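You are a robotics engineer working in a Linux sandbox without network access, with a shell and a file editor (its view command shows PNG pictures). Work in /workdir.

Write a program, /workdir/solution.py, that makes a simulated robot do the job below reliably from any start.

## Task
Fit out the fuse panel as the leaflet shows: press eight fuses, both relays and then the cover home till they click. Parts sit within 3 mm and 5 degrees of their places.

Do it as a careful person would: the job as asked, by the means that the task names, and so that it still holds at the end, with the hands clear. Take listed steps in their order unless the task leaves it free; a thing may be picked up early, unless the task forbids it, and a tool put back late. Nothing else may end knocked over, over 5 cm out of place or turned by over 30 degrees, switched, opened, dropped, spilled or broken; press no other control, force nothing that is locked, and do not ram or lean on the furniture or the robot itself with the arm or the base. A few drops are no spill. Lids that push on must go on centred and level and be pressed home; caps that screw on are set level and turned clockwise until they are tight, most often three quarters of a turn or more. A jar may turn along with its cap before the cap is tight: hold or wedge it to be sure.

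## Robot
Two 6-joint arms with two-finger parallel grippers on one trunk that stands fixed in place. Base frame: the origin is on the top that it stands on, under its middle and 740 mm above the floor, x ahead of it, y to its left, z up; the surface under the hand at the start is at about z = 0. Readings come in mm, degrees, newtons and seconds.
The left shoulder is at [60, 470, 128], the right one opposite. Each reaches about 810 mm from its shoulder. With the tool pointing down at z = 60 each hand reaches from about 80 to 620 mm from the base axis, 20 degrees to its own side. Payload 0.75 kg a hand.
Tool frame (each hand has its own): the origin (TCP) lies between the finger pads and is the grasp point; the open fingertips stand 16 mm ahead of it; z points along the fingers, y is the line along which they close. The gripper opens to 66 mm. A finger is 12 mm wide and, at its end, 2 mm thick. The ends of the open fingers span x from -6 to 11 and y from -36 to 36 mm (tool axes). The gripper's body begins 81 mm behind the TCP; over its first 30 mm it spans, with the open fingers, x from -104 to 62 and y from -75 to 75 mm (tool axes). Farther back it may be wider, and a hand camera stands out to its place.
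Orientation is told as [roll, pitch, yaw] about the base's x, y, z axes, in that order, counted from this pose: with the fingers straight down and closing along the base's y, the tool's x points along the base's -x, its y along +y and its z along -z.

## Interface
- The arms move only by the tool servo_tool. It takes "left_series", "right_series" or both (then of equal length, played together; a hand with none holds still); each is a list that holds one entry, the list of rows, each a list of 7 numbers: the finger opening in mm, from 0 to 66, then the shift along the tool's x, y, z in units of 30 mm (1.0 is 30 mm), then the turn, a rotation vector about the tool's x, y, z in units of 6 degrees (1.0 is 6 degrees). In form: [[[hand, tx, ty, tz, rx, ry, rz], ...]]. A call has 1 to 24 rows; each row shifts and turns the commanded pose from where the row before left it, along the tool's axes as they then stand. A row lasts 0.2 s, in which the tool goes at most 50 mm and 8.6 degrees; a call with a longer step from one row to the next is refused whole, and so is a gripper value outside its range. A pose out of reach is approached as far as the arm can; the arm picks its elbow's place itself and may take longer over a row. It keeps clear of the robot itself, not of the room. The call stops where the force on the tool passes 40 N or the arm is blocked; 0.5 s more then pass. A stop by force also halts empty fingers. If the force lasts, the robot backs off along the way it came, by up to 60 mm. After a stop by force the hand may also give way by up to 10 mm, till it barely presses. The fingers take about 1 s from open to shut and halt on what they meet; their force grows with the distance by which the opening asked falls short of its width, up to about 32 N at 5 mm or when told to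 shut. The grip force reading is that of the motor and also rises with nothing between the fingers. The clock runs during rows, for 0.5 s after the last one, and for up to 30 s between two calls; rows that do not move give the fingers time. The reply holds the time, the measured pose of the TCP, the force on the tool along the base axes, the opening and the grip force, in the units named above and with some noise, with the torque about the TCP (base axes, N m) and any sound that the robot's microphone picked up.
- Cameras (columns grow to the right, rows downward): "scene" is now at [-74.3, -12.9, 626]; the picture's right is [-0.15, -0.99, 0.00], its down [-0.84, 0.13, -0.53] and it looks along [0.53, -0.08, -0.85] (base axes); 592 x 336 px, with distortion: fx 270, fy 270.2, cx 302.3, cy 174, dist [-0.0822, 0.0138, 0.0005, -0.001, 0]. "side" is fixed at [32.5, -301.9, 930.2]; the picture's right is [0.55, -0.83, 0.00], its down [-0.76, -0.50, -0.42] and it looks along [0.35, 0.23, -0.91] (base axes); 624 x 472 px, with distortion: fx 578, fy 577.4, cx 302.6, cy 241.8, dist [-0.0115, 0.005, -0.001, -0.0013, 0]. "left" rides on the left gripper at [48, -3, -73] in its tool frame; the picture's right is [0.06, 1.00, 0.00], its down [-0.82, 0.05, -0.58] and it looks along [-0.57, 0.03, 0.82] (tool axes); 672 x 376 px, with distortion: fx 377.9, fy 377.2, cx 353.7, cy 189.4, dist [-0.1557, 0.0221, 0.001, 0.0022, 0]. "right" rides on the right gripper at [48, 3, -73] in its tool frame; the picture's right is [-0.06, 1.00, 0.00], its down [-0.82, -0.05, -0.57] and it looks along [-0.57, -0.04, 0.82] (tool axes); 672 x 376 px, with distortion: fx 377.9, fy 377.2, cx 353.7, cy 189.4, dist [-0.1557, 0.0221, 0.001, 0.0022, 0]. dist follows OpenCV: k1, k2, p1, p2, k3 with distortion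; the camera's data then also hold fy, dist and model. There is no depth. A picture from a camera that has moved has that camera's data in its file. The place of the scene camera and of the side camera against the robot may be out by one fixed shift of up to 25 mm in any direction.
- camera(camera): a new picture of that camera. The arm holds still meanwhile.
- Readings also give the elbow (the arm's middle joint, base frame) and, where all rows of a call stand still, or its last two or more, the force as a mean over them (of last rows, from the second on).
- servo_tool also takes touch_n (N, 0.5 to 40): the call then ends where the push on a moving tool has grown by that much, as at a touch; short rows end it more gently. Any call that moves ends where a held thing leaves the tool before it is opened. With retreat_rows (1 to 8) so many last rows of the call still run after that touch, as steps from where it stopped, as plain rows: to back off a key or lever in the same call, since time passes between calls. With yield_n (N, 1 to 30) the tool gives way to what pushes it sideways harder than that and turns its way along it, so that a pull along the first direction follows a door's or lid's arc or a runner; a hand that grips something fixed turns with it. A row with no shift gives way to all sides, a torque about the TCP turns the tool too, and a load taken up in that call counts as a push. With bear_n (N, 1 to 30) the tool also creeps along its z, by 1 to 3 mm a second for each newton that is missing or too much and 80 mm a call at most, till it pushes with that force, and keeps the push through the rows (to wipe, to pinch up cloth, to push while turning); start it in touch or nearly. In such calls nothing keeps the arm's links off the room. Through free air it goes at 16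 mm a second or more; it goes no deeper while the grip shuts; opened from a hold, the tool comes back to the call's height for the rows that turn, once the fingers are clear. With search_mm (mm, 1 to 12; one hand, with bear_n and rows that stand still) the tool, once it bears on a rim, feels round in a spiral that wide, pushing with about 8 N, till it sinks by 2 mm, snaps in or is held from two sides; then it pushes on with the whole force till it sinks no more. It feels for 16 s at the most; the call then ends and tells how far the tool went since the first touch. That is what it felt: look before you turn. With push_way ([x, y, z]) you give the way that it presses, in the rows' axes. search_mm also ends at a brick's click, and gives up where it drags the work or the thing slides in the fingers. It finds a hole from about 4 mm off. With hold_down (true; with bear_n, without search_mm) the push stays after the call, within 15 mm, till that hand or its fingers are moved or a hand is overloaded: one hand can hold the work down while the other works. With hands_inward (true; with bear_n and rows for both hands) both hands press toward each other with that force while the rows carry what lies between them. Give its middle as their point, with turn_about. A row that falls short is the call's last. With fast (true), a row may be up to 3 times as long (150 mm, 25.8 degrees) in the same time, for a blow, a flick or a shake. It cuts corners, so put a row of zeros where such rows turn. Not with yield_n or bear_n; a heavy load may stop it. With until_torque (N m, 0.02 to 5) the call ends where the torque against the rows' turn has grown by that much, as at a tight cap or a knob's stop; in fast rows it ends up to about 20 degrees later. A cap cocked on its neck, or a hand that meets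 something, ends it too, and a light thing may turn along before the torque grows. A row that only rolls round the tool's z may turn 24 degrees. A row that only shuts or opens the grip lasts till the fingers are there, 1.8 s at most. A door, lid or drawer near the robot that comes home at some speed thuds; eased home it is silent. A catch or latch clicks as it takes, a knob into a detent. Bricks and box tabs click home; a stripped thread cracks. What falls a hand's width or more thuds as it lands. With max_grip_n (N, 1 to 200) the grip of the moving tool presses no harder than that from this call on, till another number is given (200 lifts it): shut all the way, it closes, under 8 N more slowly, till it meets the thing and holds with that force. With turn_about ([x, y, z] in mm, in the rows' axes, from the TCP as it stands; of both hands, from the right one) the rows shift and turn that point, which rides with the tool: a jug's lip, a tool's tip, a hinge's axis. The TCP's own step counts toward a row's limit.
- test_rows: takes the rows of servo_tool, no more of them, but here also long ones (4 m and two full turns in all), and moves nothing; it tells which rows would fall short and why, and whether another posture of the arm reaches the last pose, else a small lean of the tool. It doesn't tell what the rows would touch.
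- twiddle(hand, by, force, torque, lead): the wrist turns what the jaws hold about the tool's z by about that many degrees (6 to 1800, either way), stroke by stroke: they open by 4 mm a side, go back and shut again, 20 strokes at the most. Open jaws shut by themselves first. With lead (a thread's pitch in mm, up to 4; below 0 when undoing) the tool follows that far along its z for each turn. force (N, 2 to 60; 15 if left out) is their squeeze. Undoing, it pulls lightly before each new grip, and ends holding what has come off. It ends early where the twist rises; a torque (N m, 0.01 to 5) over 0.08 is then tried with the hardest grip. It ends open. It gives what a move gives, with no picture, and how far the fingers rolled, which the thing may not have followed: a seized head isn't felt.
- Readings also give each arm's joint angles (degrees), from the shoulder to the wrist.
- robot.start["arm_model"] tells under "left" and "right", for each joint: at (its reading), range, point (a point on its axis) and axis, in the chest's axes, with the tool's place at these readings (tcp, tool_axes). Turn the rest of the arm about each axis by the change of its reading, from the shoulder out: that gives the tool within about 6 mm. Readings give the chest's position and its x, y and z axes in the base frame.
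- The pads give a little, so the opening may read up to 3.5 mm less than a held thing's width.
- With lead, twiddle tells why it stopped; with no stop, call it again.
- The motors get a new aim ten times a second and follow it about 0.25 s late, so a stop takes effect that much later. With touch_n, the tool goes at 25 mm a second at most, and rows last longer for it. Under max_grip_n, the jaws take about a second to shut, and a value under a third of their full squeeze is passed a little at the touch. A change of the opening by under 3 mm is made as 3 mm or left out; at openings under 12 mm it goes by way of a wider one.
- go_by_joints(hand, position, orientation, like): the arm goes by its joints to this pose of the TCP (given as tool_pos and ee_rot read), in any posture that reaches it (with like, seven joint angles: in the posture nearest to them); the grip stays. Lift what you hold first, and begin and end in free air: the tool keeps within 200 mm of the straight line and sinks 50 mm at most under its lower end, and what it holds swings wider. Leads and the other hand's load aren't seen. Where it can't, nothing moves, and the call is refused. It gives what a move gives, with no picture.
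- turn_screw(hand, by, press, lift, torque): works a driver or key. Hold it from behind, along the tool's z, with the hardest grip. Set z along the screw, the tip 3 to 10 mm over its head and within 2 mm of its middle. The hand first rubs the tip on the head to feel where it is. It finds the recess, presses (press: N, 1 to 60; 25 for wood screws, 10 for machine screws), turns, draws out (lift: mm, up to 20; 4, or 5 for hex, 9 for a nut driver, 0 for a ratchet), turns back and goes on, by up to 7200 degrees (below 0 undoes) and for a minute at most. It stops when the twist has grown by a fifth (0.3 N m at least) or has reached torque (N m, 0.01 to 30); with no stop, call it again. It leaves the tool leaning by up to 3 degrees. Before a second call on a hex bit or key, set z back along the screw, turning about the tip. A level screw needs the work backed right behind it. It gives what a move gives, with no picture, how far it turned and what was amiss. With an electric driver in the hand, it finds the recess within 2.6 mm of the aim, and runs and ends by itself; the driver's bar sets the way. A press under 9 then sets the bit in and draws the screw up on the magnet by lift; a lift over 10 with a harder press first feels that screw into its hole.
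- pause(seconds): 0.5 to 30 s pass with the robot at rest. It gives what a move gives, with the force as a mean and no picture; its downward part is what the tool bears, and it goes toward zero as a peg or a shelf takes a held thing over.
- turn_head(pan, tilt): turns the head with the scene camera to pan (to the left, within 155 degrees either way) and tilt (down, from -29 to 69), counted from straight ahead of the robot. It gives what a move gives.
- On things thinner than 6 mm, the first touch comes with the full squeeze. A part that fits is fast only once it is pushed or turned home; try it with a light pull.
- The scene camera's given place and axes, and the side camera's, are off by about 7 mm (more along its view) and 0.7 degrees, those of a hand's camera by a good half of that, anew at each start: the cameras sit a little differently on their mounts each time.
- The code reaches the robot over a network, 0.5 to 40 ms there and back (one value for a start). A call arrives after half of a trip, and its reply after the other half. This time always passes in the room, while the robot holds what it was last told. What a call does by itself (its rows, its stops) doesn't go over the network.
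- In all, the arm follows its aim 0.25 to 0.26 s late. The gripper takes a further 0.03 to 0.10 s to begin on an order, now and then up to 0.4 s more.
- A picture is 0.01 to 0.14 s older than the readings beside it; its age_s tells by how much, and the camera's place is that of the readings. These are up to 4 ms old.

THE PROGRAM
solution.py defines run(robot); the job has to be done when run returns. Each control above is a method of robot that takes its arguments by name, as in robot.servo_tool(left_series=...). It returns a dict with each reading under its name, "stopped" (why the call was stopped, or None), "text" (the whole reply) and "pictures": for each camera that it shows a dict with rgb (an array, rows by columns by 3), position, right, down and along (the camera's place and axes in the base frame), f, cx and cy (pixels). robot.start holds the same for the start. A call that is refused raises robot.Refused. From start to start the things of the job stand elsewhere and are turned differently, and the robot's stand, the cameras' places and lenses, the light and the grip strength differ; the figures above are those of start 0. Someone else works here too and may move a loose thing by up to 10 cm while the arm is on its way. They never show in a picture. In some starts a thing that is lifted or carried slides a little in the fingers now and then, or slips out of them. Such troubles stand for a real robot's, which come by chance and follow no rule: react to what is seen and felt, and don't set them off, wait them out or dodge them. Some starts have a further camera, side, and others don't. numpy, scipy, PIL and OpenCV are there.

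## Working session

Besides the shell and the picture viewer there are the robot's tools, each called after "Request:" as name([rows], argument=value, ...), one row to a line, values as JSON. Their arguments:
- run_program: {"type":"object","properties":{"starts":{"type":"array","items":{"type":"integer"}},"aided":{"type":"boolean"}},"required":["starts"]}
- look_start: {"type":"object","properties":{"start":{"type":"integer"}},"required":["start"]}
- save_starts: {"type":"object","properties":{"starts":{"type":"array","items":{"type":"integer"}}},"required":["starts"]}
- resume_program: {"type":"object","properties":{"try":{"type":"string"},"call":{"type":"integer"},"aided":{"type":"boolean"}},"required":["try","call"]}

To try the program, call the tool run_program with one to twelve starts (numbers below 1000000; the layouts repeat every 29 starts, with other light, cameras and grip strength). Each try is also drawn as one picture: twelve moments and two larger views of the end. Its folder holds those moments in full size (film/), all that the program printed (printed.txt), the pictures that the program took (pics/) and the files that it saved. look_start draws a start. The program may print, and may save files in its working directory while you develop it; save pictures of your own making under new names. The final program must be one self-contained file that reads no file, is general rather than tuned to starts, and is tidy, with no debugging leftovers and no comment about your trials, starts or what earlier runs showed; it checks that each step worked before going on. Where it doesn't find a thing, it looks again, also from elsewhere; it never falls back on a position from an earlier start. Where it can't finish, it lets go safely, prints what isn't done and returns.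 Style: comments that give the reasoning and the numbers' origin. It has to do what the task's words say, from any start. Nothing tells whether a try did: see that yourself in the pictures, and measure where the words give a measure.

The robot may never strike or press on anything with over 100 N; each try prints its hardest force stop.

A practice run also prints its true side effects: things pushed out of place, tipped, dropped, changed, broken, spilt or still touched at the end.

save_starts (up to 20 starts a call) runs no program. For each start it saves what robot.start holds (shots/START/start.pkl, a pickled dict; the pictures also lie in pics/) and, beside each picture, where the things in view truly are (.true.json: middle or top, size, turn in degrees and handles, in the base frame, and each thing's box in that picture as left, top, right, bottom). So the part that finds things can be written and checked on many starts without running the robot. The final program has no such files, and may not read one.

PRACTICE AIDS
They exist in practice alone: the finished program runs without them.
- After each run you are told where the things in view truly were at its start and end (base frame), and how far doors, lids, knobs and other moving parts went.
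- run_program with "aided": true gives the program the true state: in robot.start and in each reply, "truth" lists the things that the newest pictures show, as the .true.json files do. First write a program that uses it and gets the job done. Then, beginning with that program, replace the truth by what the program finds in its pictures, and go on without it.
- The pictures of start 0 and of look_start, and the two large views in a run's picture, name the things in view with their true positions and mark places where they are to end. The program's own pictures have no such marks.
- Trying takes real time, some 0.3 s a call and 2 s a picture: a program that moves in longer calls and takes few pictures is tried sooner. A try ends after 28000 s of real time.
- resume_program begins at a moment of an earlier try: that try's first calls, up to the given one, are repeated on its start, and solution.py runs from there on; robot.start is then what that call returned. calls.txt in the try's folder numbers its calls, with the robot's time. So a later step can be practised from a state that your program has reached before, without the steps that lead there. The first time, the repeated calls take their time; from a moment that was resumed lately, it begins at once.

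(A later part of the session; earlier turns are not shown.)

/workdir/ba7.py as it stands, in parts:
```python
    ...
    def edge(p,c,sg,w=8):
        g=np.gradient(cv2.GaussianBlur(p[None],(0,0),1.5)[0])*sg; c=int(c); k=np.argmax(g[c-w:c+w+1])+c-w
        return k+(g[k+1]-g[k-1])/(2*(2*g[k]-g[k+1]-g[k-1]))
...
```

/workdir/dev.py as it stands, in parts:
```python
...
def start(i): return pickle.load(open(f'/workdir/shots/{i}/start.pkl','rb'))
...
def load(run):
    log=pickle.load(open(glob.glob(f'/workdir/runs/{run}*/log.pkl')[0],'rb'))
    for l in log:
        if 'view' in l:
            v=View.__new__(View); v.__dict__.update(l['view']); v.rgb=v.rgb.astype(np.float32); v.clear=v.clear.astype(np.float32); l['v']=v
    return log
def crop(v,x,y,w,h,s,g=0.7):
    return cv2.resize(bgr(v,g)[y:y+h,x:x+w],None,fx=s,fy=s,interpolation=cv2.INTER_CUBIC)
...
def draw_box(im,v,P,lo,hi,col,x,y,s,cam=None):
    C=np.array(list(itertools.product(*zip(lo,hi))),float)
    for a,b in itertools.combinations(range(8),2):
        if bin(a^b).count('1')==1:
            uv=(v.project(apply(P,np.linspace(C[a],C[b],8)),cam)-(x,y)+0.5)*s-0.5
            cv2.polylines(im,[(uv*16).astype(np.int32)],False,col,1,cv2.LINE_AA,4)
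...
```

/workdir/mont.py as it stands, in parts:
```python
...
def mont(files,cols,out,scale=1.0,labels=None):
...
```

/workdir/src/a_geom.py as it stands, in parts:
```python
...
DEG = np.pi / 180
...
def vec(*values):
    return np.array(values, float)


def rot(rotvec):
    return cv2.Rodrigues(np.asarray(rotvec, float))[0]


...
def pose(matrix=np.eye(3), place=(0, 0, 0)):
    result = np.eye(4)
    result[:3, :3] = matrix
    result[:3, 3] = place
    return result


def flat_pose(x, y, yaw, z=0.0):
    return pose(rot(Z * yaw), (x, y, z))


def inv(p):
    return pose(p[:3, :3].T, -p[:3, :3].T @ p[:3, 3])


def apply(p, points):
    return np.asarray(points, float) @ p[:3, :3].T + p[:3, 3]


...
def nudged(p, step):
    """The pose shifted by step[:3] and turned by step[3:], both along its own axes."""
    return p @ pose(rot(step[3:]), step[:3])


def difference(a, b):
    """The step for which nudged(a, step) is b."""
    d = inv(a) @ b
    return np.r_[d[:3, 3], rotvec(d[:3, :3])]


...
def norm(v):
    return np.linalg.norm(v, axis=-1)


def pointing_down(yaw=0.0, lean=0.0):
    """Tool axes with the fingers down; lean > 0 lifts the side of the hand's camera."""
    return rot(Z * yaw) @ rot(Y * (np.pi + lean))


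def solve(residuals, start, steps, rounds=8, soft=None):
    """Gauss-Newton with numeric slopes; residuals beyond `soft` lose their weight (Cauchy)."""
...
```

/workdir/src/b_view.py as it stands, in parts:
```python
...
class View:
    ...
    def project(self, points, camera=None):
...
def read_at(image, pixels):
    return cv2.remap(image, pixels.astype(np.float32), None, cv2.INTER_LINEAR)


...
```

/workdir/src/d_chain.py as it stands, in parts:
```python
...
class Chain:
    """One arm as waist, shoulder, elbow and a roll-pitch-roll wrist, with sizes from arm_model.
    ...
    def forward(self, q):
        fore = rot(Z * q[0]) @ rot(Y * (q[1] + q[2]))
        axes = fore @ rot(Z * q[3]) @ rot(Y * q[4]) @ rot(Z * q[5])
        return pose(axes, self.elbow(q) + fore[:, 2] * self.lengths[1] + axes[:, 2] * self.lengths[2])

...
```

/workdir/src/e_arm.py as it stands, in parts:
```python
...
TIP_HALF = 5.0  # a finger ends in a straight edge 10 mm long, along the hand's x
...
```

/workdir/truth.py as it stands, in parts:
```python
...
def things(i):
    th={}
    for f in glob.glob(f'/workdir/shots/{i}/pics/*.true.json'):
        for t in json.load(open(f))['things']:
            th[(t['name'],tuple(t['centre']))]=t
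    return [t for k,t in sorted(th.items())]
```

View /workdir/start0/pics/000_side.png

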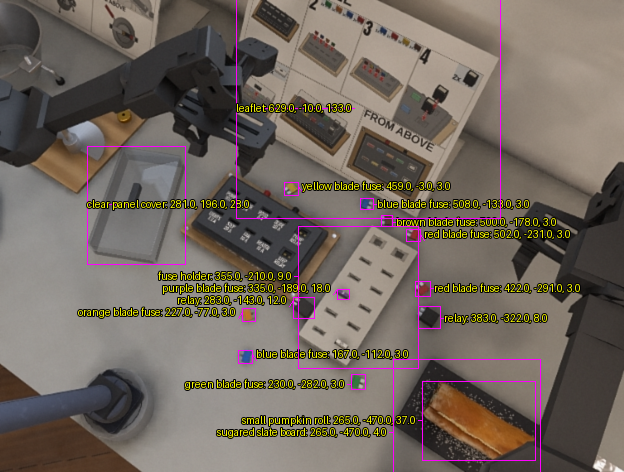

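```bash
cd /workdir && cat mont.py truth.py && cat runs/008_start2/printed.txt && cat > t.py <<'E'
from dev import *
log=load('008')
P={l['tag']:l for l in log if l['kind']=='pic'}
ims=[]
for t in ['above60','above20','touch','shut','lifted','put','put40','put110','t22','t9','t0','tshut','tlift','h22','h12','d3']:
    im=crop(P[t]['v'],200,90,300,250,1.3); cv2.putText(im,t,(5,20),0,0.6,(0,0,255),2); ims.append(im)
cv2.imwrite('v/a.png',np.vstack([np.hstack(ims[i:i+4]) for i in range(0,16,4)]))
E
python3 t.py
```

```text
import sys,cv2,numpy as np
def mont(files,cols,out,scale=1.0,labels=None):
    ims=[cv2.imread(f) if isinstance(f,str) else f for f in files]
    h=max(i.shape[0] for i in ims); w=max(i.shape[1] for i in ims)
    rows=(len(ims)+cols-1)//cols
    M=np.zeros((rows*h,cols*w,3),np.uint8)
    for k,i in enumerate(ims):
        M[(k//cols)*h:(k//cols)*h+i.shape[0],(k%cols)*w:(k%cols)*w+i.shape[1]]=i
        if labels: cv2.putText(M,str(labels[k]),((k%cols)*w+3,(k//cols)*h+14),0,0.5,(0,255,255),1)
    if scale!=1: M=cv2.resize(M,None,fx=scale,fy=scale,interpolation=cv2.INTER_CUBIC if scale>1 else cv2.INTER_AREA)
    cv2.imwrite(out,M)
import json,glob,pickle
def things(i):
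    th={}
    for f in glob.glob(f'/workdir/shots/{i}/pics/*.true.json'):
        for t in json.load(open(f))['things']:
            th[(t['name'],tuple(t['centre']))]=t
    return [t for k,t in sorted(th.items())]
0 20 [-18.79  -1.01  -0.6 ] [1.64 1.57 1.19]
1 unreachable [ 58.9   59.05  13.11 -22.56 135.76 -45.01]
2 13 [-3.35 -1.67 -0.86] [ 0.12  0.16 -0.26]
3 10 [ 0.49  0.81 -0.71] [0.3  0.21 0.22]
4 13 [ 0.47 -1.01 -0.63] [-0.19  0.21 -0.07]
5 8 [-0.23 -0.15  0.4 ] [0.03 0.07 0.1 ]
6 5 [ 0.66 -0.52  1.73] [-0.12  0.28 -0.17]
7 20 [-0.73 -1.61  2.15] [-0.93  0.05 -0.17]
8 9 [-1.53 -0.48 -0.89] [-0.02  0.28  0.13]
tips True [ 7.69 -3.71 -4.85  0.    0.    0.  ] model [ 0.88 19.61 -1.29] [ 0.26  0.06 -0.11  0.35  0.31  0.05 -2.16  0.44  0.69] [3.06 2.92 2.96] [ 0.05 -0.22 -0.11] panel [355.16 -65.61   1.38]
pick touch [-0.49 -0.45  0.48] [ -3.9 -10.4  23.3]
gap 17.9 30.1
gap 17.9
[ 69.97  15.84 112.28   2.26  51.41 -40.58]
put touch [ 0.67 -0.2   0.36] [-2.8 -6.9 20.9]
[  49.67   10.84  136.4    84.1    37.81 -131.6 ]
take touch [0.93 0.33 0.65] [-2.  -8.7 15.4]
gap 17.9 30.3
fix 2 [ 0.59 -0.89 -0.32] [ 0.79  0.08 -0.91]
fix 2 [ 0.05 -0.07 -0.28] [-0.24 -0.04  0.29]
[-0.56 -0.76  8.49] [-1.2 -6.8  1. ] 0
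[-0.47 -0.17  8.8 ] [-3.6 -9.6  0.6] 0
[-0.27 -0.28  6.3 ] [-3.3 -9.3  2.2] 0
[-0.09  0.45  4.99] [-3.5 -8.4  1.1] 0
[0.08 1.75 2.49] [-3.8 -9.2  1.2] 0
[0.15 2.93 2.91] [1.  1.8 2.1] 0
[-0.15  2.54  1.38] [ 2.8 10.3  4.4] 0
[-0.27  1.94  1.18] [1.7 5.8 4.3] 0
4 [-0.45  1.1   1.16] [-0.1  -0.5   0.62] [-0.9 -0.6  9.1] 17.9 0
8 [-0.45  1.1   1.03] [-0.4  -0.4   0.83] [-2.6 -6.1 15.9] 17.9 0
12 [-0.45  1.08  0.93] [-0.39 -0.4   0.73] [-3.2 -5.  21.3] 17.9 0
16 [-0.25  1.39  0.56] [-0.39 -0.5   0.73] [-2.8 -3.4 25.8] 17.9 0
20 [-0.25  1.4   0.39] [-0.53 -0.6   0.79] [-4.  -7.5 32.6] 17.9 0
24 [-0.25  1.44  0.31] [-0.6  -0.7   0.92] [-1.9 -2.9 38.3] 17.9 0
Traceback (most recent call last):
  File "solution.py", line 503, in run
    try: run_(robot)
         ~~~~^^^^^^^
  File "solution.py", line 561, in run_
    R.play([q0+dq*f]); d=difference(g,R.hand); print(f,R.hand[:3,3]-g[:3,3],g[:3,:3]@d[3:]/DEG,R.force,R.gap,R.clicks)
    ~~~~~~^^^^^^^^^^^
  File "solution.py", line 450, in play
    raise Setback(self.reply["stopped"] or "the arm fell short")
<run_path>.Setback: stopped in row 1 (right hand): the force on the tool passed its limit at 40 N (the readings are from after the stop); the commanded pose is now the measured one
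```

View /workdir/v/a.png

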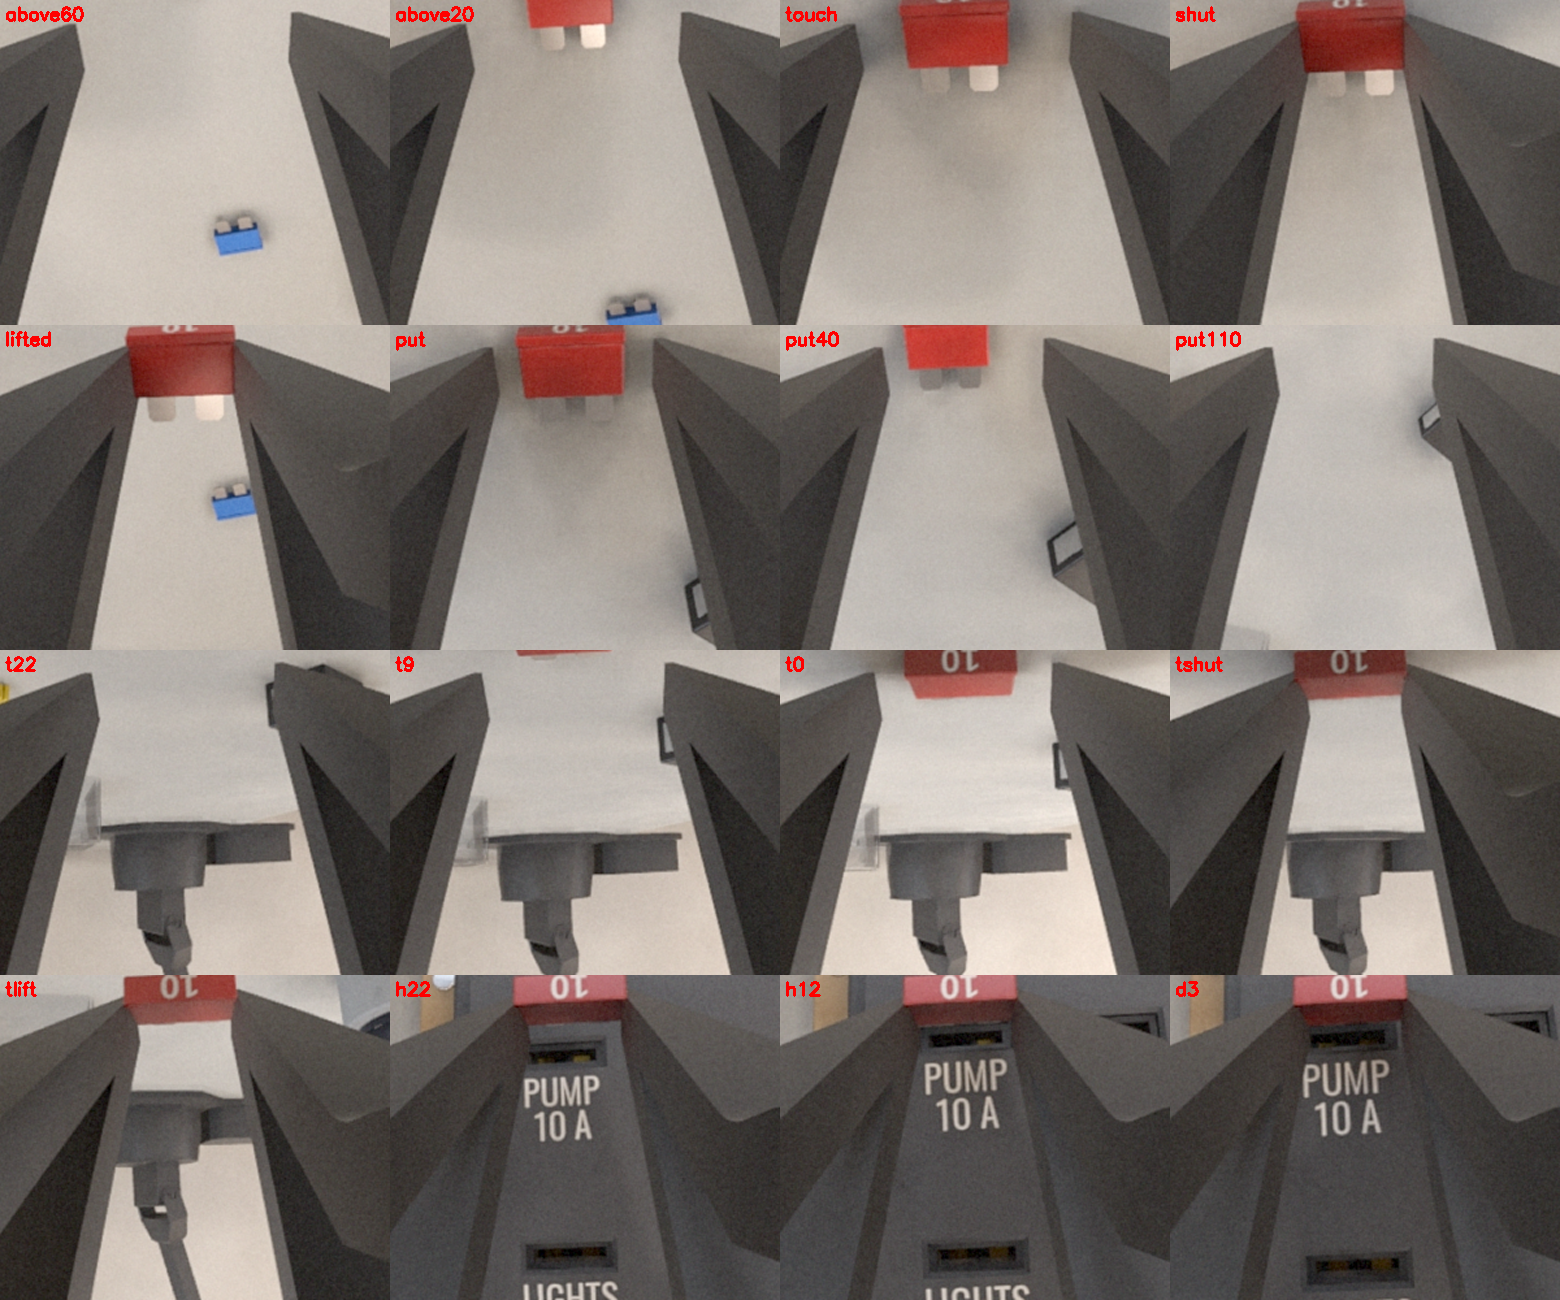

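```bash
cd /workdir && cat > t.py <<'E'
from dev import *
log=load('008')
P={l['tag']:l for l in log if l['kind']=='pic'}
ims=[]
for t,y in [('above60',5),('touch',70),('lifted',70),('t0',50),('tlift',50),('h12',55)]:
    im=crop(P[t]['v'],275,y,120,100,4.3,0.8); cv2.putText(im,t,(5,20),0,0.6,(0,0,255),2); ims.append(im)
cv2.imwrite('v/a.png',np.vstack([np.hstack(ims[i:i+3]) for i in range(0,6,3)]))
E
python3 t.py; python3 -c "
from truth import *
for t in things(2):
    if 'fuse' in t['name'] or 'relay' in t['name'] or 'cover' in t['name']: print({k:v for k,v in t.items() if k not in ('box',)})
" | cut -c1-250
```

```text
{'name': 'blue blade fuse', 'centre': [179.0, -230.0, 3.0], 'size': [19.0, 5.0, 19.0], 'yaw': 2.0, 'tilt': 90, 'foot_top_z': [0.0, 5.0]}
{'name': 'blue blade fuse', 'centre': [490.0, -165.0, 3.0], 'size': [19.0, 5.0, 19.0], 'yaw': -169.0, 'tilt': 90, 'foot_top_z': [0.0, 5.0]}
{'name': 'brown blade fuse', 'centre': [406.0, -385.0, 3.0], 'size': [19.0, 5.0, 19.0], 'yaw': 39.0, 'tilt': 90, 'foot_top_z': [0.0, 5.0]}
{'name': 'clear panel cover', 'centre': [277.0, 150.0, 28.0], 'size': [196.0, 110.0, 56.0], 'yaw': -1.0, 'tilt': 0, 'foot_top_z': [0.0, 56.0]}
{'name': 'fuse holder', 'centre': [355.0, -260.0, 9.0], 'size': [90.0, 230.0, 18.0], 'yaw': -90.0, 'tilt': 0, 'foot_top_z': [0.0, 18.0]}
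{'name': 'green blade fuse', 'centre': [505.0, -215.0, 3.0], 'size': [19.0, 5.0, 19.0], 'yaw': -141.0, 'tilt': 90, 'foot_top_z': [0.0, 5.0]}
{'name': 'orange blade fuse', 'centre': [481.0, -15.0, 3.0], 'size': [19.0, 5.0, 19.0], 'yaw': -98.0, 'tilt': 90, 'foot_top_z': [0.0, 5.0]}
{'name': 'purple blade fuse', 'centre': [335.0, -239.0, 18.0], 'size': [19.0, 5.0, 19.0], 'yaw': -90.0, 'tilt': 0, 'foot_top_z': [9.0, 28.0]}
{'name': 'red blade fuse', 'centre': [182.0, -114.0, 3.0], 'size': [19.0, 5.0, 19.0], 'yaw': 172.0, 'tilt': 90, 'foot_top_z': [0.0, 5.0]}
{'name': 'red blade fuse', 'centre': [453.0, -386.0, 3.0], 'size': [19.0, 5.0, 19.0], 'yaw': -159.0, 'tilt': 90, 'foot_top_z': [0.0, 5.0]}
{'name': 'relay', 'centre': [124.0, -68.0, 8.0], 'size': [22.0, 15.0, 31.0], 'yaw': 63.0, 'tilt': 90, 'foot_top_z': [0.0, 15.0]}
{'name': 'relay', 'centre': [480.0, -109.0, 8.0], 'size': [22.0, 15.0, 31.0], 'yaw': -129.0, 'tilt': 90, 'foot_top_z': [0.0, 15.0]}
{'name': 'white blade fuse', 'centre': [263.0, -281.0, 18.0], 'size': [19.0, 5.0, 19.0], 'yaw': -90.0, 'tilt': 0, 'foot_top_z': [9.0, 28.0]}
{'name': 'yellow blade fuse', 'centre': [235.0, -49.0, 3.0], 'size': [19.0, 5.0, 19.0], 'yaw': -126.0, 'tilt': 90, 'foot_top_z': [0.0, 5.0]}
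```

View /workdir/v/a.png

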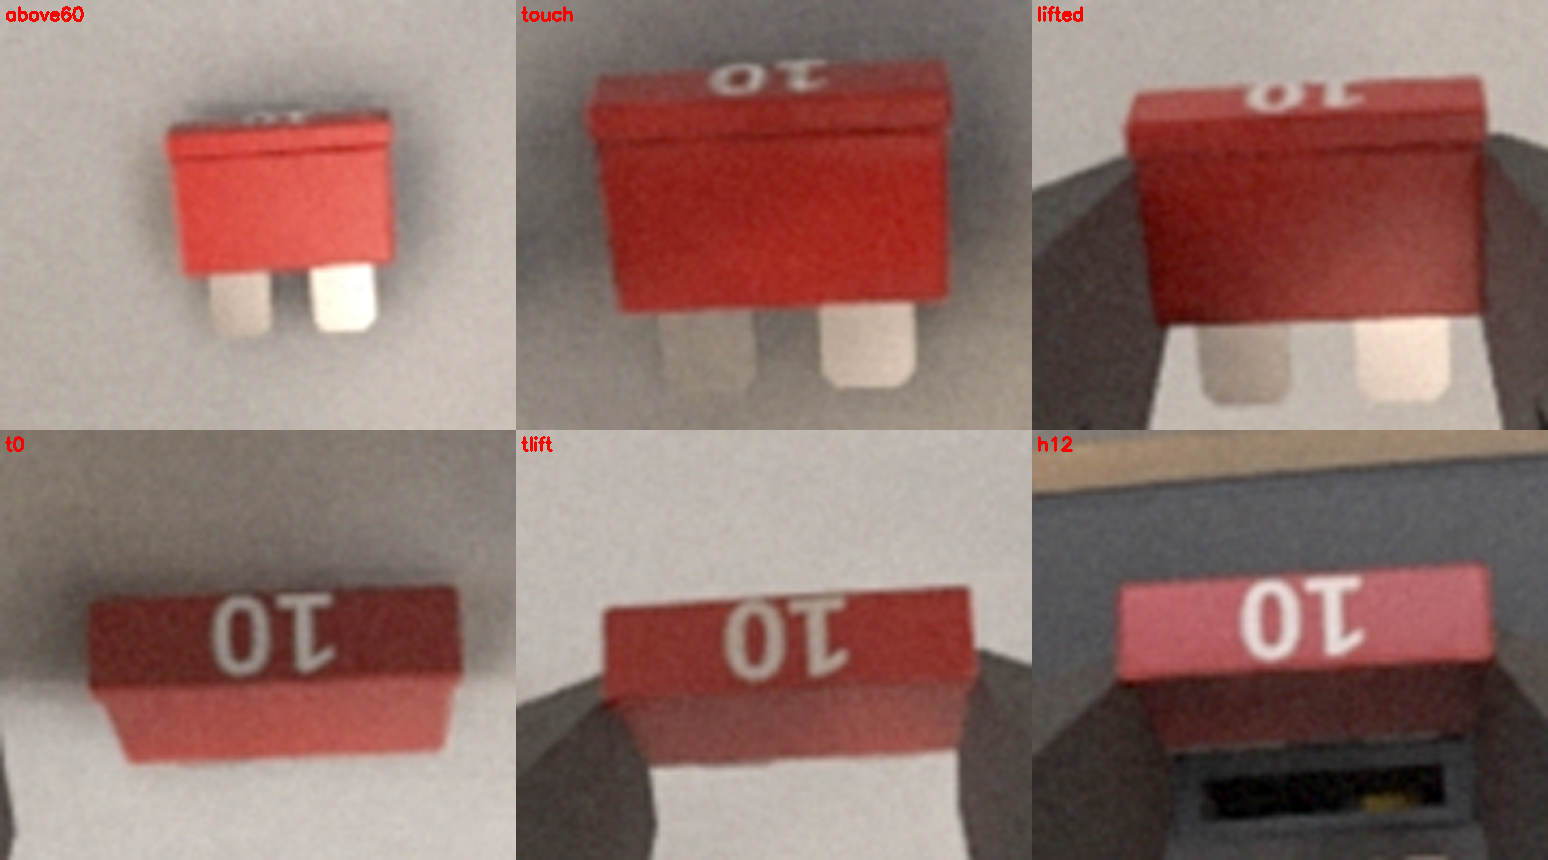

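```bash
cd /workdir && cat > src/f_outline.py <<'E'

# ---------------------------------------------------------------- outlines

def corners_of(box):
    return np.array(np.meshgrid(*box, indexing="ij"), float).reshape(3, -1).T


def outline(view, boxes, p):
    """Points on the silhouette of some boxes at pose p, a few pixels apart, and the outward normals."""
    corners = [corners_of(box) for box in boxes]
    pixels = [view.project(apply(p, c)).astype(np.float32) for c in corners]
    hulls = [cv2.convexHull(uv, returnPoints=False)[:, 0] for uv in pixels]
    sides = []
    for uv, hull in zip(pixels, hulls):
        along = uv[np.roll(hull, -1)] - uv[hull]
        sides.append(along[:, ::-1] * vec(1, -1) / (norm(along)[:, None] + 1e-9))
    points, normals = [np.zeros((0, 3))], [np.zeros((0, 2))]
    for k, hull in enumerate(hulls):
        for a, b, normal in zip(hull, np.roll(hull, -1), sides[k]):
            length = norm(pixels[k][b] - pixels[k][a])
            if not 4 < length < 1000:
                continue
            share = np.linspace(2, length - 2, min(int(length / 2), 30))[:, None] / length
            line = corners[k][a] + share * (corners[k][b] - corners[k][a])
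            just_outside = view.project(apply(p, line)) + 0.2 * normal
            for uv, other, outward in zip(pixels, hulls, sides):
                covered = (((just_outside[:, None] - uv[other]) * outward).sum(-1) < 0).all(1)
                line, just_outside = line[~covered], just_outside[~covered]
            points.append(line)
            normals.append(np.tile(normal, (len(line), 1)))
    return np.vstack(points), np.vstack(normals)


def find_edges(image, pixels, normals, reach, floor):
    """Where, along each normal, an image of `how much like the thing` drops to nothing.

    The drop is judged against the level inside, so that a dim face counts as much as a bright one.
    Returns the offsets in pixels and whether a drop above `floor` was there.
    """
    steps = np.arange(-reach - 2, reach + 2.1, 0.5)
    lines = pixels[:, None] + normals[:, None] * steps[:, None]
    sideways = normals[:, None, ::-1] * vec(1, -1)
    profile = np.mean([read_at(image, lines + side * sideways) for side in (-1, 0, 1)], axis=0)
    drop = profile[:, :-8] - profile[:, 8:]
    slope = np.maximum(profile[:, :-2] - profile[:, 2:], 0)
    score = drop * slope[:, 3:-3] / (np.abs(profile[:, :-8]) + np.abs(profile[:, 8:]) + 4 * floor) ** 1.7
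    best, each = score.argmax(1), np.arange(len(pixels))
    near = best[:, None] + np.arange(7)
    weight = slope[each[:, None], near] ** 2 + 1e-12
    return (weight * steps[1:-1][near]).sum(1) / weight.sum(1), drop[each, best] > floor


def fit_outline(view, image, floor, boxes, prior, doubt, reaches, start=None):
    """The pose, near `prior` within `doubt` (six values along its axes), whose silhouette fits best.

    Returns it with the share of the visible outline that lies on an edge.
    """
    step = np.zeros(6) if start is None else difference(prior, start)
    share = 0.0
    for reach in reaches:
        points, normals = outline(view, boxes, nudged(prior, step))
        pixels = view.project(apply(nudged(prior, step), points))
        visible = read_at(view.clear, pixels[None])[0] > 0.99 if len(points) else []
        if np.sum(visible) < 8:
            return nudged(prior, step), 0.0
        points, normals, pixels = points[visible], normals[visible], pixels[visible]
        offsets, found = find_edges(image, pixels, normals, reach, floor)
        edges = pixels + normals * offsets[:, None]

        def misses(s):
            return ((view.project(apply(nudged(prior, s), points)) - edges) * normals).sum(1)[found]

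        noise = 0.2 + 0.15 * reach
        step = solve(lambda s: np.r_[misses(s) / noise, s / doubt], step, np.repeat((0.02, 1e-3), 3), 5,
                     np.r_[np.ones(found.sum()), np.full(6, 9)])
        share = (np.abs(misses(step)) < 1).sum() / len(points)
    return nudged(prior, step), share
E
cat > t.py <<'E'
from dev import *
log=load('008')
P={l['tag']:l for l in log if l['kind']=='pic'}
toW=inv(flat_pose(355,-60,0))
part0=toW@flat_pose(182,-114,262*DEG,2.55)@pose(place=(-9.3,0,0))
part1=toW@flat_pose(190,-120,110*DEG,2.55)
al=45*DEG; G=pose(pointing_down(0,-al),vec(3,0,-2.55)+TIP_HALF*vec(np.cos(al),0,np.sin(al)))
def boxes(d): return [((0,d[0]),(-9.55,9.55),(-d[1],d[1])),((d[0],d[2]),(-d[3],d[3]),(-d[4],d[4]))]
d=vec(2,2.55,12.3,9.25,2.2)
W=np.median(P['touch']['v'].rgb[200:300,320:380].reshape(-1,3),axis=0); print(W)
def red(v):
    c=v.rgb/W; return (c[...,0]-(c[...,1]+c[...,2])/2).astype(np.float32)
items=[]
for t in ['above60','above20','touch','lifted','put','put40','put110','t22','t9','t0','tshut','tlift','h22','h12','d3']:
    v=P[t]['v']; v.clear[:]=1
    if t in('above60','above20','touch'): p=part0
    elif t=='lifted': p=P[t]['hand']@inv(P['touch']['hand'])@items[2][2]
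    elif t in('tlift','h22','h12','d3'): p=P[t]['hand']@inv(P['tshut']['hand'])@items[10][2]
    else: p=part1
    q,s=fit_outline(v,red(v),0.04,boxes(d),p,np.r_[4,4,2,vec(2,2,5)*DEG],(16,16,8,4,2,2))
    items.append([t,v,q,p]); dd=difference(p,q); print(t,round(s,2),dd[:3],dd[3:]/DEG)
from scipy.optimize import least_squares
use=[i for i in items if i[0] in ('above60','above20','touch','put','put40','put110','t22','t9','t0')]
for it in range(3):
    obs=[]
    for t,v,q,p in use:
        pts,nrm=outline(v,boxes(d),q); px=v.project(apply(q,pts)); off,f=find_edges(red(v),px,nrm,2,0.04)
        # express points in box-relative terms
        k=((pts[:,0]>d[0]+1e-6)|((np.abs(pts[:,1])<9.54)&(np.abs(pts[:,2])<d[1]-0.01))).astype(int); B=np.array(boxes(d))[k]
        u=(pts-B[...,0])/(B[...,1]-B[...,0]); obs.append((k[f],u[f],nrm[f],(px+nrm*off[:,None])[f]))
    def res(x):
        r=[]
        for j,((t,v,q,p),(k,u,nrm,e)) in enumerate(zip(use,obs)):
            B=np.array(boxes(x[:5]))[k]; pts=B[...,0]+u*(B[...,1]-B[...,0]); qq=nudged(q,x[5+6*j:11+6*j])
            r+=[((v.project(apply(qq,pts))-e)*nrm).sum(1)/0.3, difference(p,qq)[2:5]/vec(3,2*DEG,2*DEG)]
        return np.concatenate(r)
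    o=least_squares(res,np.r_[d,np.zeros(6*len(use))],loss='cauchy'); d=o.x[:5]
    for j,i in enumerate(use): i[2]=nudged(i[2],o.x[5+6*j:11+6*j])
    print(d,np.std(o.fun)*0.3)
for t,v,q,p in use: dd=difference(p,q); print(t,dd[:3],dd[3:]/DEG)
ims=[]
for t,v,q,p in items:
    if t in ('above60','touch','put110','t22','tlift','h12'):
        c=(v.project(apply(q,(5,0,0)))-(60,40)).astype(int).clip(0); im=crop(v,*c,120,80,4.3,0.8)
        for b in boxes(d): draw_box(im,v,q,*np.array(b).T,(0,255,0),*c,4.3)
        ims.append(im)
mont(ims,3,'v/a.png')
E
python3 t.py
```

```text
[152. 141. 129.]
above60 0.9 [-2.95 -0.21  0.44] [-0.63 -5.61  0.05]
above20 0.97 [-2.8   0.14  0.77] [ 0.51 -0.03  0.11]
touch 0.98 [-2.61  0.2   0.39] [ 0.01 -0.14 -0.03]
lifted 1.0 [ 1.23  1.02 -0.59] [ 0.21 -0.05 -0.07]
put 0.98 [-4.92  0.38  0.46] [-0.37 -0.04 -1.35]
put40 0.98 [-4.93  0.6   1.01] [-0.17 -0.08 -1.23]
put110 1.0 [-4.78  0.44  0.05] [-0.47 -4.3  -1.13]
t22 0.92 [-5.59  0.28 -0.31] [-0.44  0.09 -1.43]
t9 0.94 [-5.47  0.07 -0.34] [-0.19 -0.47 -1.35]
t0 0.96 [-5.69  0.27 -0.22] [-0.21 -0.71 -1.23]
tshut 0.91 [-5.64 -3.7  -0.34] [-0.69 -0.5  -1.63]
tlift 1.0 [ 0.02 -0.01  0.01] [-0.21  0.24 -0.19]
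h22 0.95 [-1.43 -0.95  0.09] [-1.14 -0.07  0.72]
h12 0.93 [-1.   -0.06  0.39] [ 0.67 -0.51  1.14]
d3 0.93 [-0.72 -0.    0.21] [ 0.35 -0.87  1.33]
[ 3.51  2.39 12.32  9.26  2.36] 0.44324492699831386
[29.42  2.51 12.27  9.29  2.5 ] 0.4655003413440904
[ 112.66    1.96 -331.66  619.12  367.51] 0.5774569354072315
above60 [-2.73 -0.31  0.2 ] [-0.68 -0.72 -0.05]
above20 [-2.38  0.09 -1.11] [ 0.07  1.87 -0.17]
touch [-2.35  0.15 -0.78] [-0.34  1.85 -0.27]
put [-4.72  0.4  -0.5 ] [-1.15  2.66 -1.6 ]
put40 [-4.51  0.55 -0.79] [-0.68  1.64 -1.7 ]
put110 [-4.41  0.4  -1.27] [-0.23  0.1  -1.23]
t22 [-5.69  0.28 -0.73] [-0.55  3.75 -1.75]
t9 [-5.48  0.06 -0.85] [-0.35  2.45 -1.62]
t0 [-5.83  0.29 -0.7 ] [-0.14  1.94 -1.72]
```

View /workdir/v/a.png

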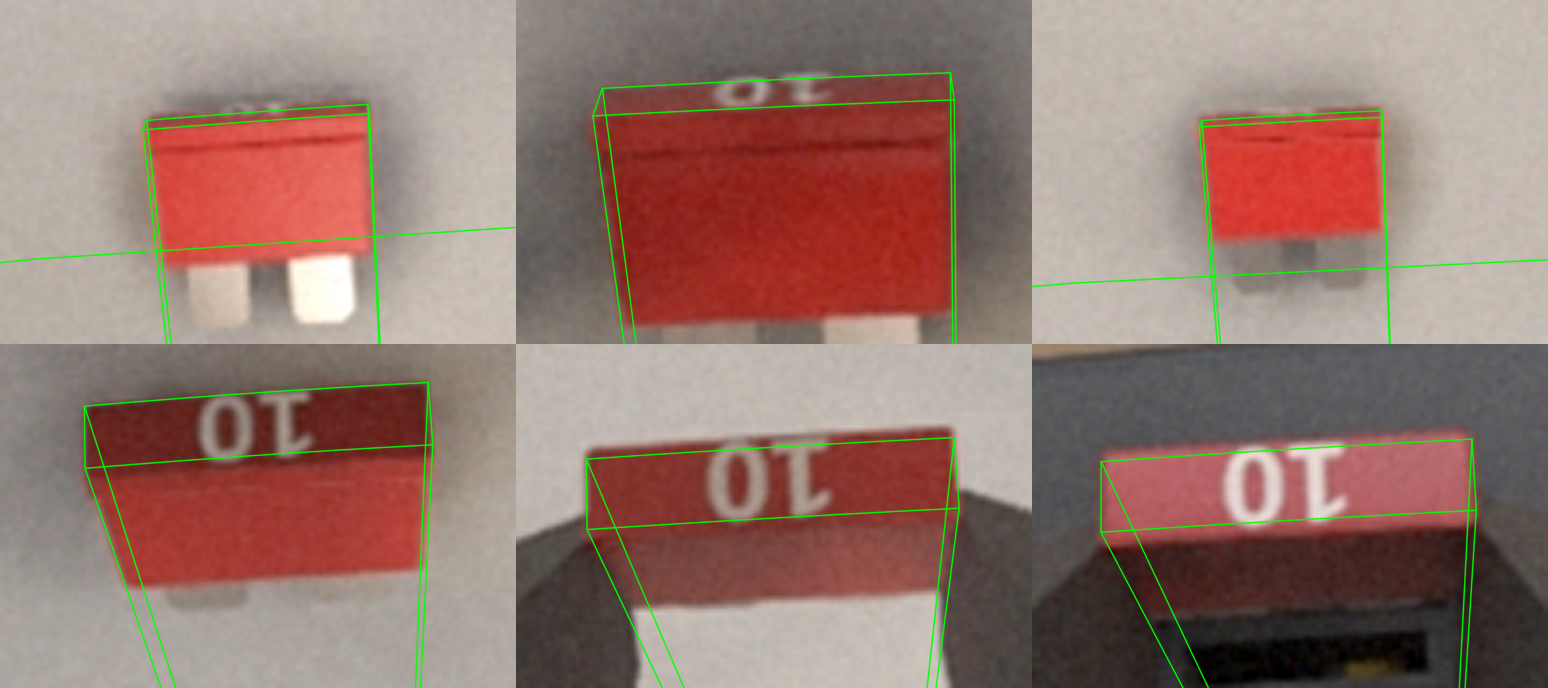

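```bash
cd /workdir && cat > t2.py <<'E'
from dev import *
log=load('008')
toW=inv(flat_pose(355,-60,0))
part0=toW@flat_pose(182,-114,262*DEG,2.55)@pose(place=(-9.3,0,0))
part1=toW@flat_pose(190,-120,110*DEG,2.55)
on=False
for l in log:
    if l['tag'] in('pick','put','take') and l['kind']=='mv':
        p=part0 if l['tag']=='pick' else part1
        h=inv(p)@l['hand']; a=inv(p)@l['aimed']
        if h[2,3]<25: print(l['tag'],round(l['t'],1),'hand',h[:3,3],'aim',a[:3,3],'z',h[:3,2],'F',l['F'],l['gap'])
    elif l['kind']=='pic' and l['tag'] not in('cal','table'): print('   pic',l['tag'],(inv(part0 if l['tag'] in ('above60','above20','touch','shut','lifted') else part1)@l['hand'])[:3,3])
E
python3 t2.py
```

```text
   pic above60 [ 6.29  1.54 57.77]
pick 43.0 hand [ 5.74 -1.51 21.1 ] aim [ 4.72 -1.89 21.97] z [ 0. -0. -1.] F [-0.8  2.1  3.1] 40.0
pick 43.7 hand [ 5.47 -0.87 18.72] aim [ 4.98 -0.38 19.77] z [-0. -0. -1.] F [1.8 1.2 3.8] 40.0
pick 44.4 hand [ 5.94 -0.4  18.22] aim [ 5.51  0.49 19.01] z [ 0. -0. -1.] F [0.3 0.8 2.9] 40.0
   pic above20 [ 6.16  1.49 18.7 ]
pick 45.4 hand [ 5.33 -0.11  3.53] aim [ 5.35 -1.    4.26] z [ 0. -0. -1.] F [0.1 1.7 4.1] 40.0
pick 46.1 hand [ 6.36 -0.31  1.14] aim [ 6.02 -0.89  2.11] z [ 0. -0. -1.] F [0.9 1.7 3.6] 40.0
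pick 46.9 hand [ 6.56 -0.29  0.94] aim [ 5.65 -0.58  1.4 ] z [ 0. -0. -1.] F [0.9 1.6 4.2] 40.0
pick 47.6 hand [ 6.76 -0.29 -0.76] aim [ 5.09 -0.3   1.4 ] z [ 0. -0. -1.] F [ 0.3 -1.   3.4] 40.0
pick 48.3 hand [ 6.94 -0.77 -1.46] aim [ 4.34 -0.    1.4 ] z [ 0. -0. -1.] F [-0.6 -0.6  2.6] 40.0
pick 49.0 hand [ 6.97 -0.71 -1.97] aim [ 3.4   0.77 -2.6 ] z [ 0. -0. -1.] F [-4.5 -9.5 14. ] 40.0
pick 49.8 hand [ 6.51 -0.42 -2.07] aim [ 3.4   0.77 -6.6 ] z [ 0. -0. -1.] F [ -3.9 -10.4  23.3] 40.3
   pic touch [ 6.89  1.38 -2.02]
pick 50.9 hand [ 5.08 -1.61 -1.97] aim [ 3.4   0.77 -6.6 ] z [-0. -0. -1.] F [ -5.  -12.9  20.9] 17.9
   pic shut [ 5.63 -0.02 -2.1 ]
   pic lifted [ 7.55  2.1  88.42]
put 61.1 hand [ 5.45 -0.39 21.09] aim [ 6.95 -0.62 21.15] z [-0.  0. -1.] F [0.1 1.8 3.1] 17.9
put 61.8 hand [ 5.48 -0.33 18.67] aim [ 7.5  -0.23 18.96] z [-0.  0. -1.] F [0.6 0.6 3.1] 17.9
put 62.6 hand [ 5.73 -0.17 16.38] aim [ 8.01  0.1  18.23] z [-0.  0. -1.] F [0.4 0.7 2.7] 17.9
put 63.5 hand [ 5.98 -0.26  4.58] aim [8.28 0.26 5.8 ] z [-0.  0. -1.] F [0.6 1.4 3.4] 17.9
put 64.2 hand [ 6.62 -0.01  1.38] aim [8.3  0.52 3.03] z [-0.  0. -1.] F [0.5 1.1 3.9] 17.9
put 64.9 hand [6.57 0.12 0.98] aim [7.68 0.54 2.17] z [-0.  0. -1.] F [1.  1.1 3.9] 17.9
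put 65.7 hand [6.49 0.48 0.38] aim [7.11 0.42 1.55] z [-0.  0. -1.] F [0.8 2.2 2.9] 17.9
put 66.4 hand [ 5.76  0.85 -0.4 ] aim [ 6.62 -0.06  1.55] z [-0.  0. -1.] F [0.3 2.  4.5] 17.9
put 67.1 hand [ 5.29  0.17 -0.41] aim [ 6.86 -0.9   1.55] z [-0.  0. -1.] F [-0.7 -0.2  3.1] 17.9
put 67.9 hand [ 4.98  0.3  -1.1 ] aim [ 7.57 -1.08  1.55] z [-0.01  0.01 -1.  ] F [-1.  -1.4  1.9] 17.9
put 68.7 hand [ 4.9  -0.32 -1.88] aim [ 8.59 -1.38 -2.45] z [-0.01  0.   -1.  ] F [-2.3 -5.3 10.1] 17.9
put 69.4 hand [ 5.59 -0.57 -2.19] aim [ 8.59 -1.38 -6.45] z [-0.  0. -1.] F [-2.8 -6.9 20.9] 17.9
put 71.2 hand [ 5.59 -0.57 -2.09] aim [ 8.59 -1.38 -6.45] z [-0.  0. -1.] F [0.9 3.5 1.1] 30.0
   pic put [ 3.44  0.34 -1.75]
put 72.3 hand [ 1.69  3.71 20.81] aim [ 8.59 -1.38 33.55] z [-0.03  0.02 -1.  ] F [-0.1  0.1 -6.5] 30.0
   pic put40 [-0.31  4.73 21.09]
   pic put110 [ 2.69  3.56 91.22]
take 78.6 hand [ 5.6   0.34 24.65] aim [ 5.36 -0.87 24.52] z [ 0.71 -0.   -0.71] F [0.  0.8 3.2] 34.1
take 79.3 hand [ 5.88  0.6  23.07] aim [ 6.3  -1.21 23.52] z [ 0.71 -0.   -0.71] F [ 0.1 -1.   2.4] 34.1
take 80.0 hand [ 5.87  0.53 21.89] aim [ 6.96 -1.81 23.52] z [ 0.71 -0.   -0.71] F [-0.6 -0.7  3.6] 34.1
   pic t22 [ 4.63  1.6  21.91]
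take 81.0 hand [ 7.24 -0.38 13.25] aim [ 8.86 -3.41 15.6 ] z [ 0.7  -0.   -0.71] F [-0.9 -1.8  2. ] 34.1
take 81.7 hand [ 6.82  0.36 10.47] aim [ 8.16 -3.02 13.64] z [ 0.7   0.   -0.71] F [-2.5 -3.   2.3] 34.1
   pic t9 [ 5.6   1.38 10.57]
take 82.5 hand [6.96 0.78 5.94] aim [ 9.09 -4.4   9.39] z [ 0.7   0.01 -0.71] F [-4.7 -3.9  1.4] 34.1
take 83.2 hand [ 8.82 -3.26  6.36] aim [ 8.67 -5.18  7.91] z [ 0.71 -0.   -0.7 ] F [-0.3  0.4  3.6] 34.1
take 83.9 hand [ 6.89 -0.59  4.1 ] aim [ 6.39 -1.92  6.19] z [ 0.71 -0.   -0.7 ] F [-0.9  0.4  1.8] 34.1
take 84.7 hand [ 6.58 -0.17  3.79] aim [ 6.04 -1.33  6.19] z [ 0.71 -0.   -0.71] F [1.5 1.1 2. ] 34.1
take 85.4 hand [ 6.5  -0.69  1.77] aim [ 5.99 -1.17  2.19] z [ 0.71 -0.   -0.7 ] F [ 0.9 -2.   6.8] 33.5
take 86.1 hand [ 6.53 -0.98  1.64] aim [ 5.99 -1.17 -1.81] z [ 0.72 -0.01 -0.7 ] F [-2.  -8.7 15.4] 33.0
   pic t0 [5.04 0.18 1.68]
take 87.3 hand [ 5.17 -4.97  1.63] aim [ 5.99 -1.17 -1.81] z [ 0.72 -0.01 -0.7 ] F [ 0.4 -2.3  9.1] 17.9
   pic tshut [ 4.47 -3.83  1.6 ]
   pic tlift [ 1.33  4.18 96.76]
   pic h22 [  52.63 -226.89   61.26]
   pic h12 [  56.82 -227.47   51.66]
   pic h10 [  54.25 -227.77   49.95]
   pic d3 [  55.17 -228.2    46.9 ]
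   pic d7 [  56.74 -228.42   43.05]
```

```bash
cd /workdir && cat > t2.py <<'E'
from dev import *
log=load('008'); s=start(2)
ch=Chain(s['arm_model']['right'],s['chest position'])
rows=[]
for a,b in zip(log,log[1:]):
    if a['kind']=='mv' and b['kind']=='pic':
        T=ch.forward(a['q']); C=b['v'].given; rows.append((b['tag'],T,C))
M0=inv(rows[0][1])@rows[0][2]
for t,T,C in rows:
    M=inv(T)@C; print(t,M[:3,3],difference(M0,M)[3:]/DEG)
from scipy.optimize import least_squares
def res(x,pr=False):
    out=[]
    for t,T,C in rows:
        Cp=T@nudged(M0,x[:6]); Cp=pose(rot(x[9:12])@Cp[:3,:3],Cp[:3,3]+x[6:9]); d=difference(Cp,C); out.append(np.r_[d[:3],d[3:]/DEG])
    return np.ravel(out)
o=least_squares(res,np.zeros(12),loss='soft_l1',f_scale=0.1); print(o.x[:3],o.x[3:6]/DEG,o.x[6:9],o.x[9:]/DEG,nudged(M0,o.x[:6])[:3,3]); print(np.abs(o.fun.reshape(-1,6)).mean(0),np.abs(o.fun.reshape(-1,6)).max(0))
E
python3 t2.py
```

```text
cal [ 49.17   2.38 -73.62] [0. 0. 0.]
cal [ 48.55   1.99 -73.91] [-0.02  0.02  0.05]
cal [ 47.45   1.64 -74.14] [0.04 0.12 0.07]
cal [ 49.31   3.28 -73.18] [ 0.11 -0.06  0.07]
cal [ 49.05   4.07 -73.58] [ 0.17 -0.02  0.07]
cal [ 48.81   4.09 -73.22] [ 0.21 -0.06  0.04]
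cal [ 48.72   2.39 -74.23] [-0.01 -0.01 -0.03]
cal [ 47.48   1.68 -74.16] [0.13 0.22 0.05]
table [ 48.48   1.68 -74.07] [0.02 0.01 0.03]
table [ 48.54   1.69 -73.74] [-0.03  0.03 -0.  ]
table [ 48.69   2.2  -74.12] [-0.03  0.02  0.08]
above60 [ 46.78   3.34 -74.13] [0.24 0.01 0.11]
above20 [ 46.54   3.57 -74.56] [0.28 0.05 0.09]
touch [ 46.34   3.42 -74.14] [0.3  0.09 0.05]
shut [ 46.28   3.28 -73.9 ] [0.22 0.06 0.01]
lifted [ 46.5    3.66 -74.06] [0.27 0.01 0.05]
put [ 49.2    2.79 -74.2 ] [ 0.06 -0.09 -0.02]
put40 [ 49.14   2.83 -74.03] [-0.   -0.04  0.01]
put110 [ 49.3    3.35 -74.2 ] [ 0.01 -0.09 -0.01]
t22 [ 47.96   2.9  -74.78] [ 0.06 -0.05 -0.12]
t9 [ 47.91   2.84 -74.79] [ 0.04 -0.04 -0.07]
t0 [ 48.06   2.95 -75.  ] [ 0.08 -0.02 -0.13]
tshut [ 47.68   3.   -74.35] [ 0.02 -0.06 -0.14]
tlift [ 47.77   2.83 -74.96] [ 0.01 -0.02 -0.15]
h22 [ 48.72   4.37 -73.51] [ 0.18 -0.06  0.04]
h12 [ 48.75   4.14 -73.31] [ 0.22 -0.09  0.06]
h10 [ 48.48   3.94 -73.18] [ 0.16 -0.09  0.02]
d3 [ 48.71   4.33 -73.54] [ 0.23 -0.02  0.1 ]
d7 [ 48.55   4.33 -73.64] [ 0.24 -0.04  0.06]
[0.56 0.83 1.3 ] [ 0.13  0.06 -0.03] [ 0.44 -1.33  1.01] [ 0.12 -0.07 -0.08] [ 47.7    2.85 -73.04]
[0.14 0.1  0.14 0.02 0.02 0.02] [0.42 0.29 0.47 0.04 0.04 0.05]
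```

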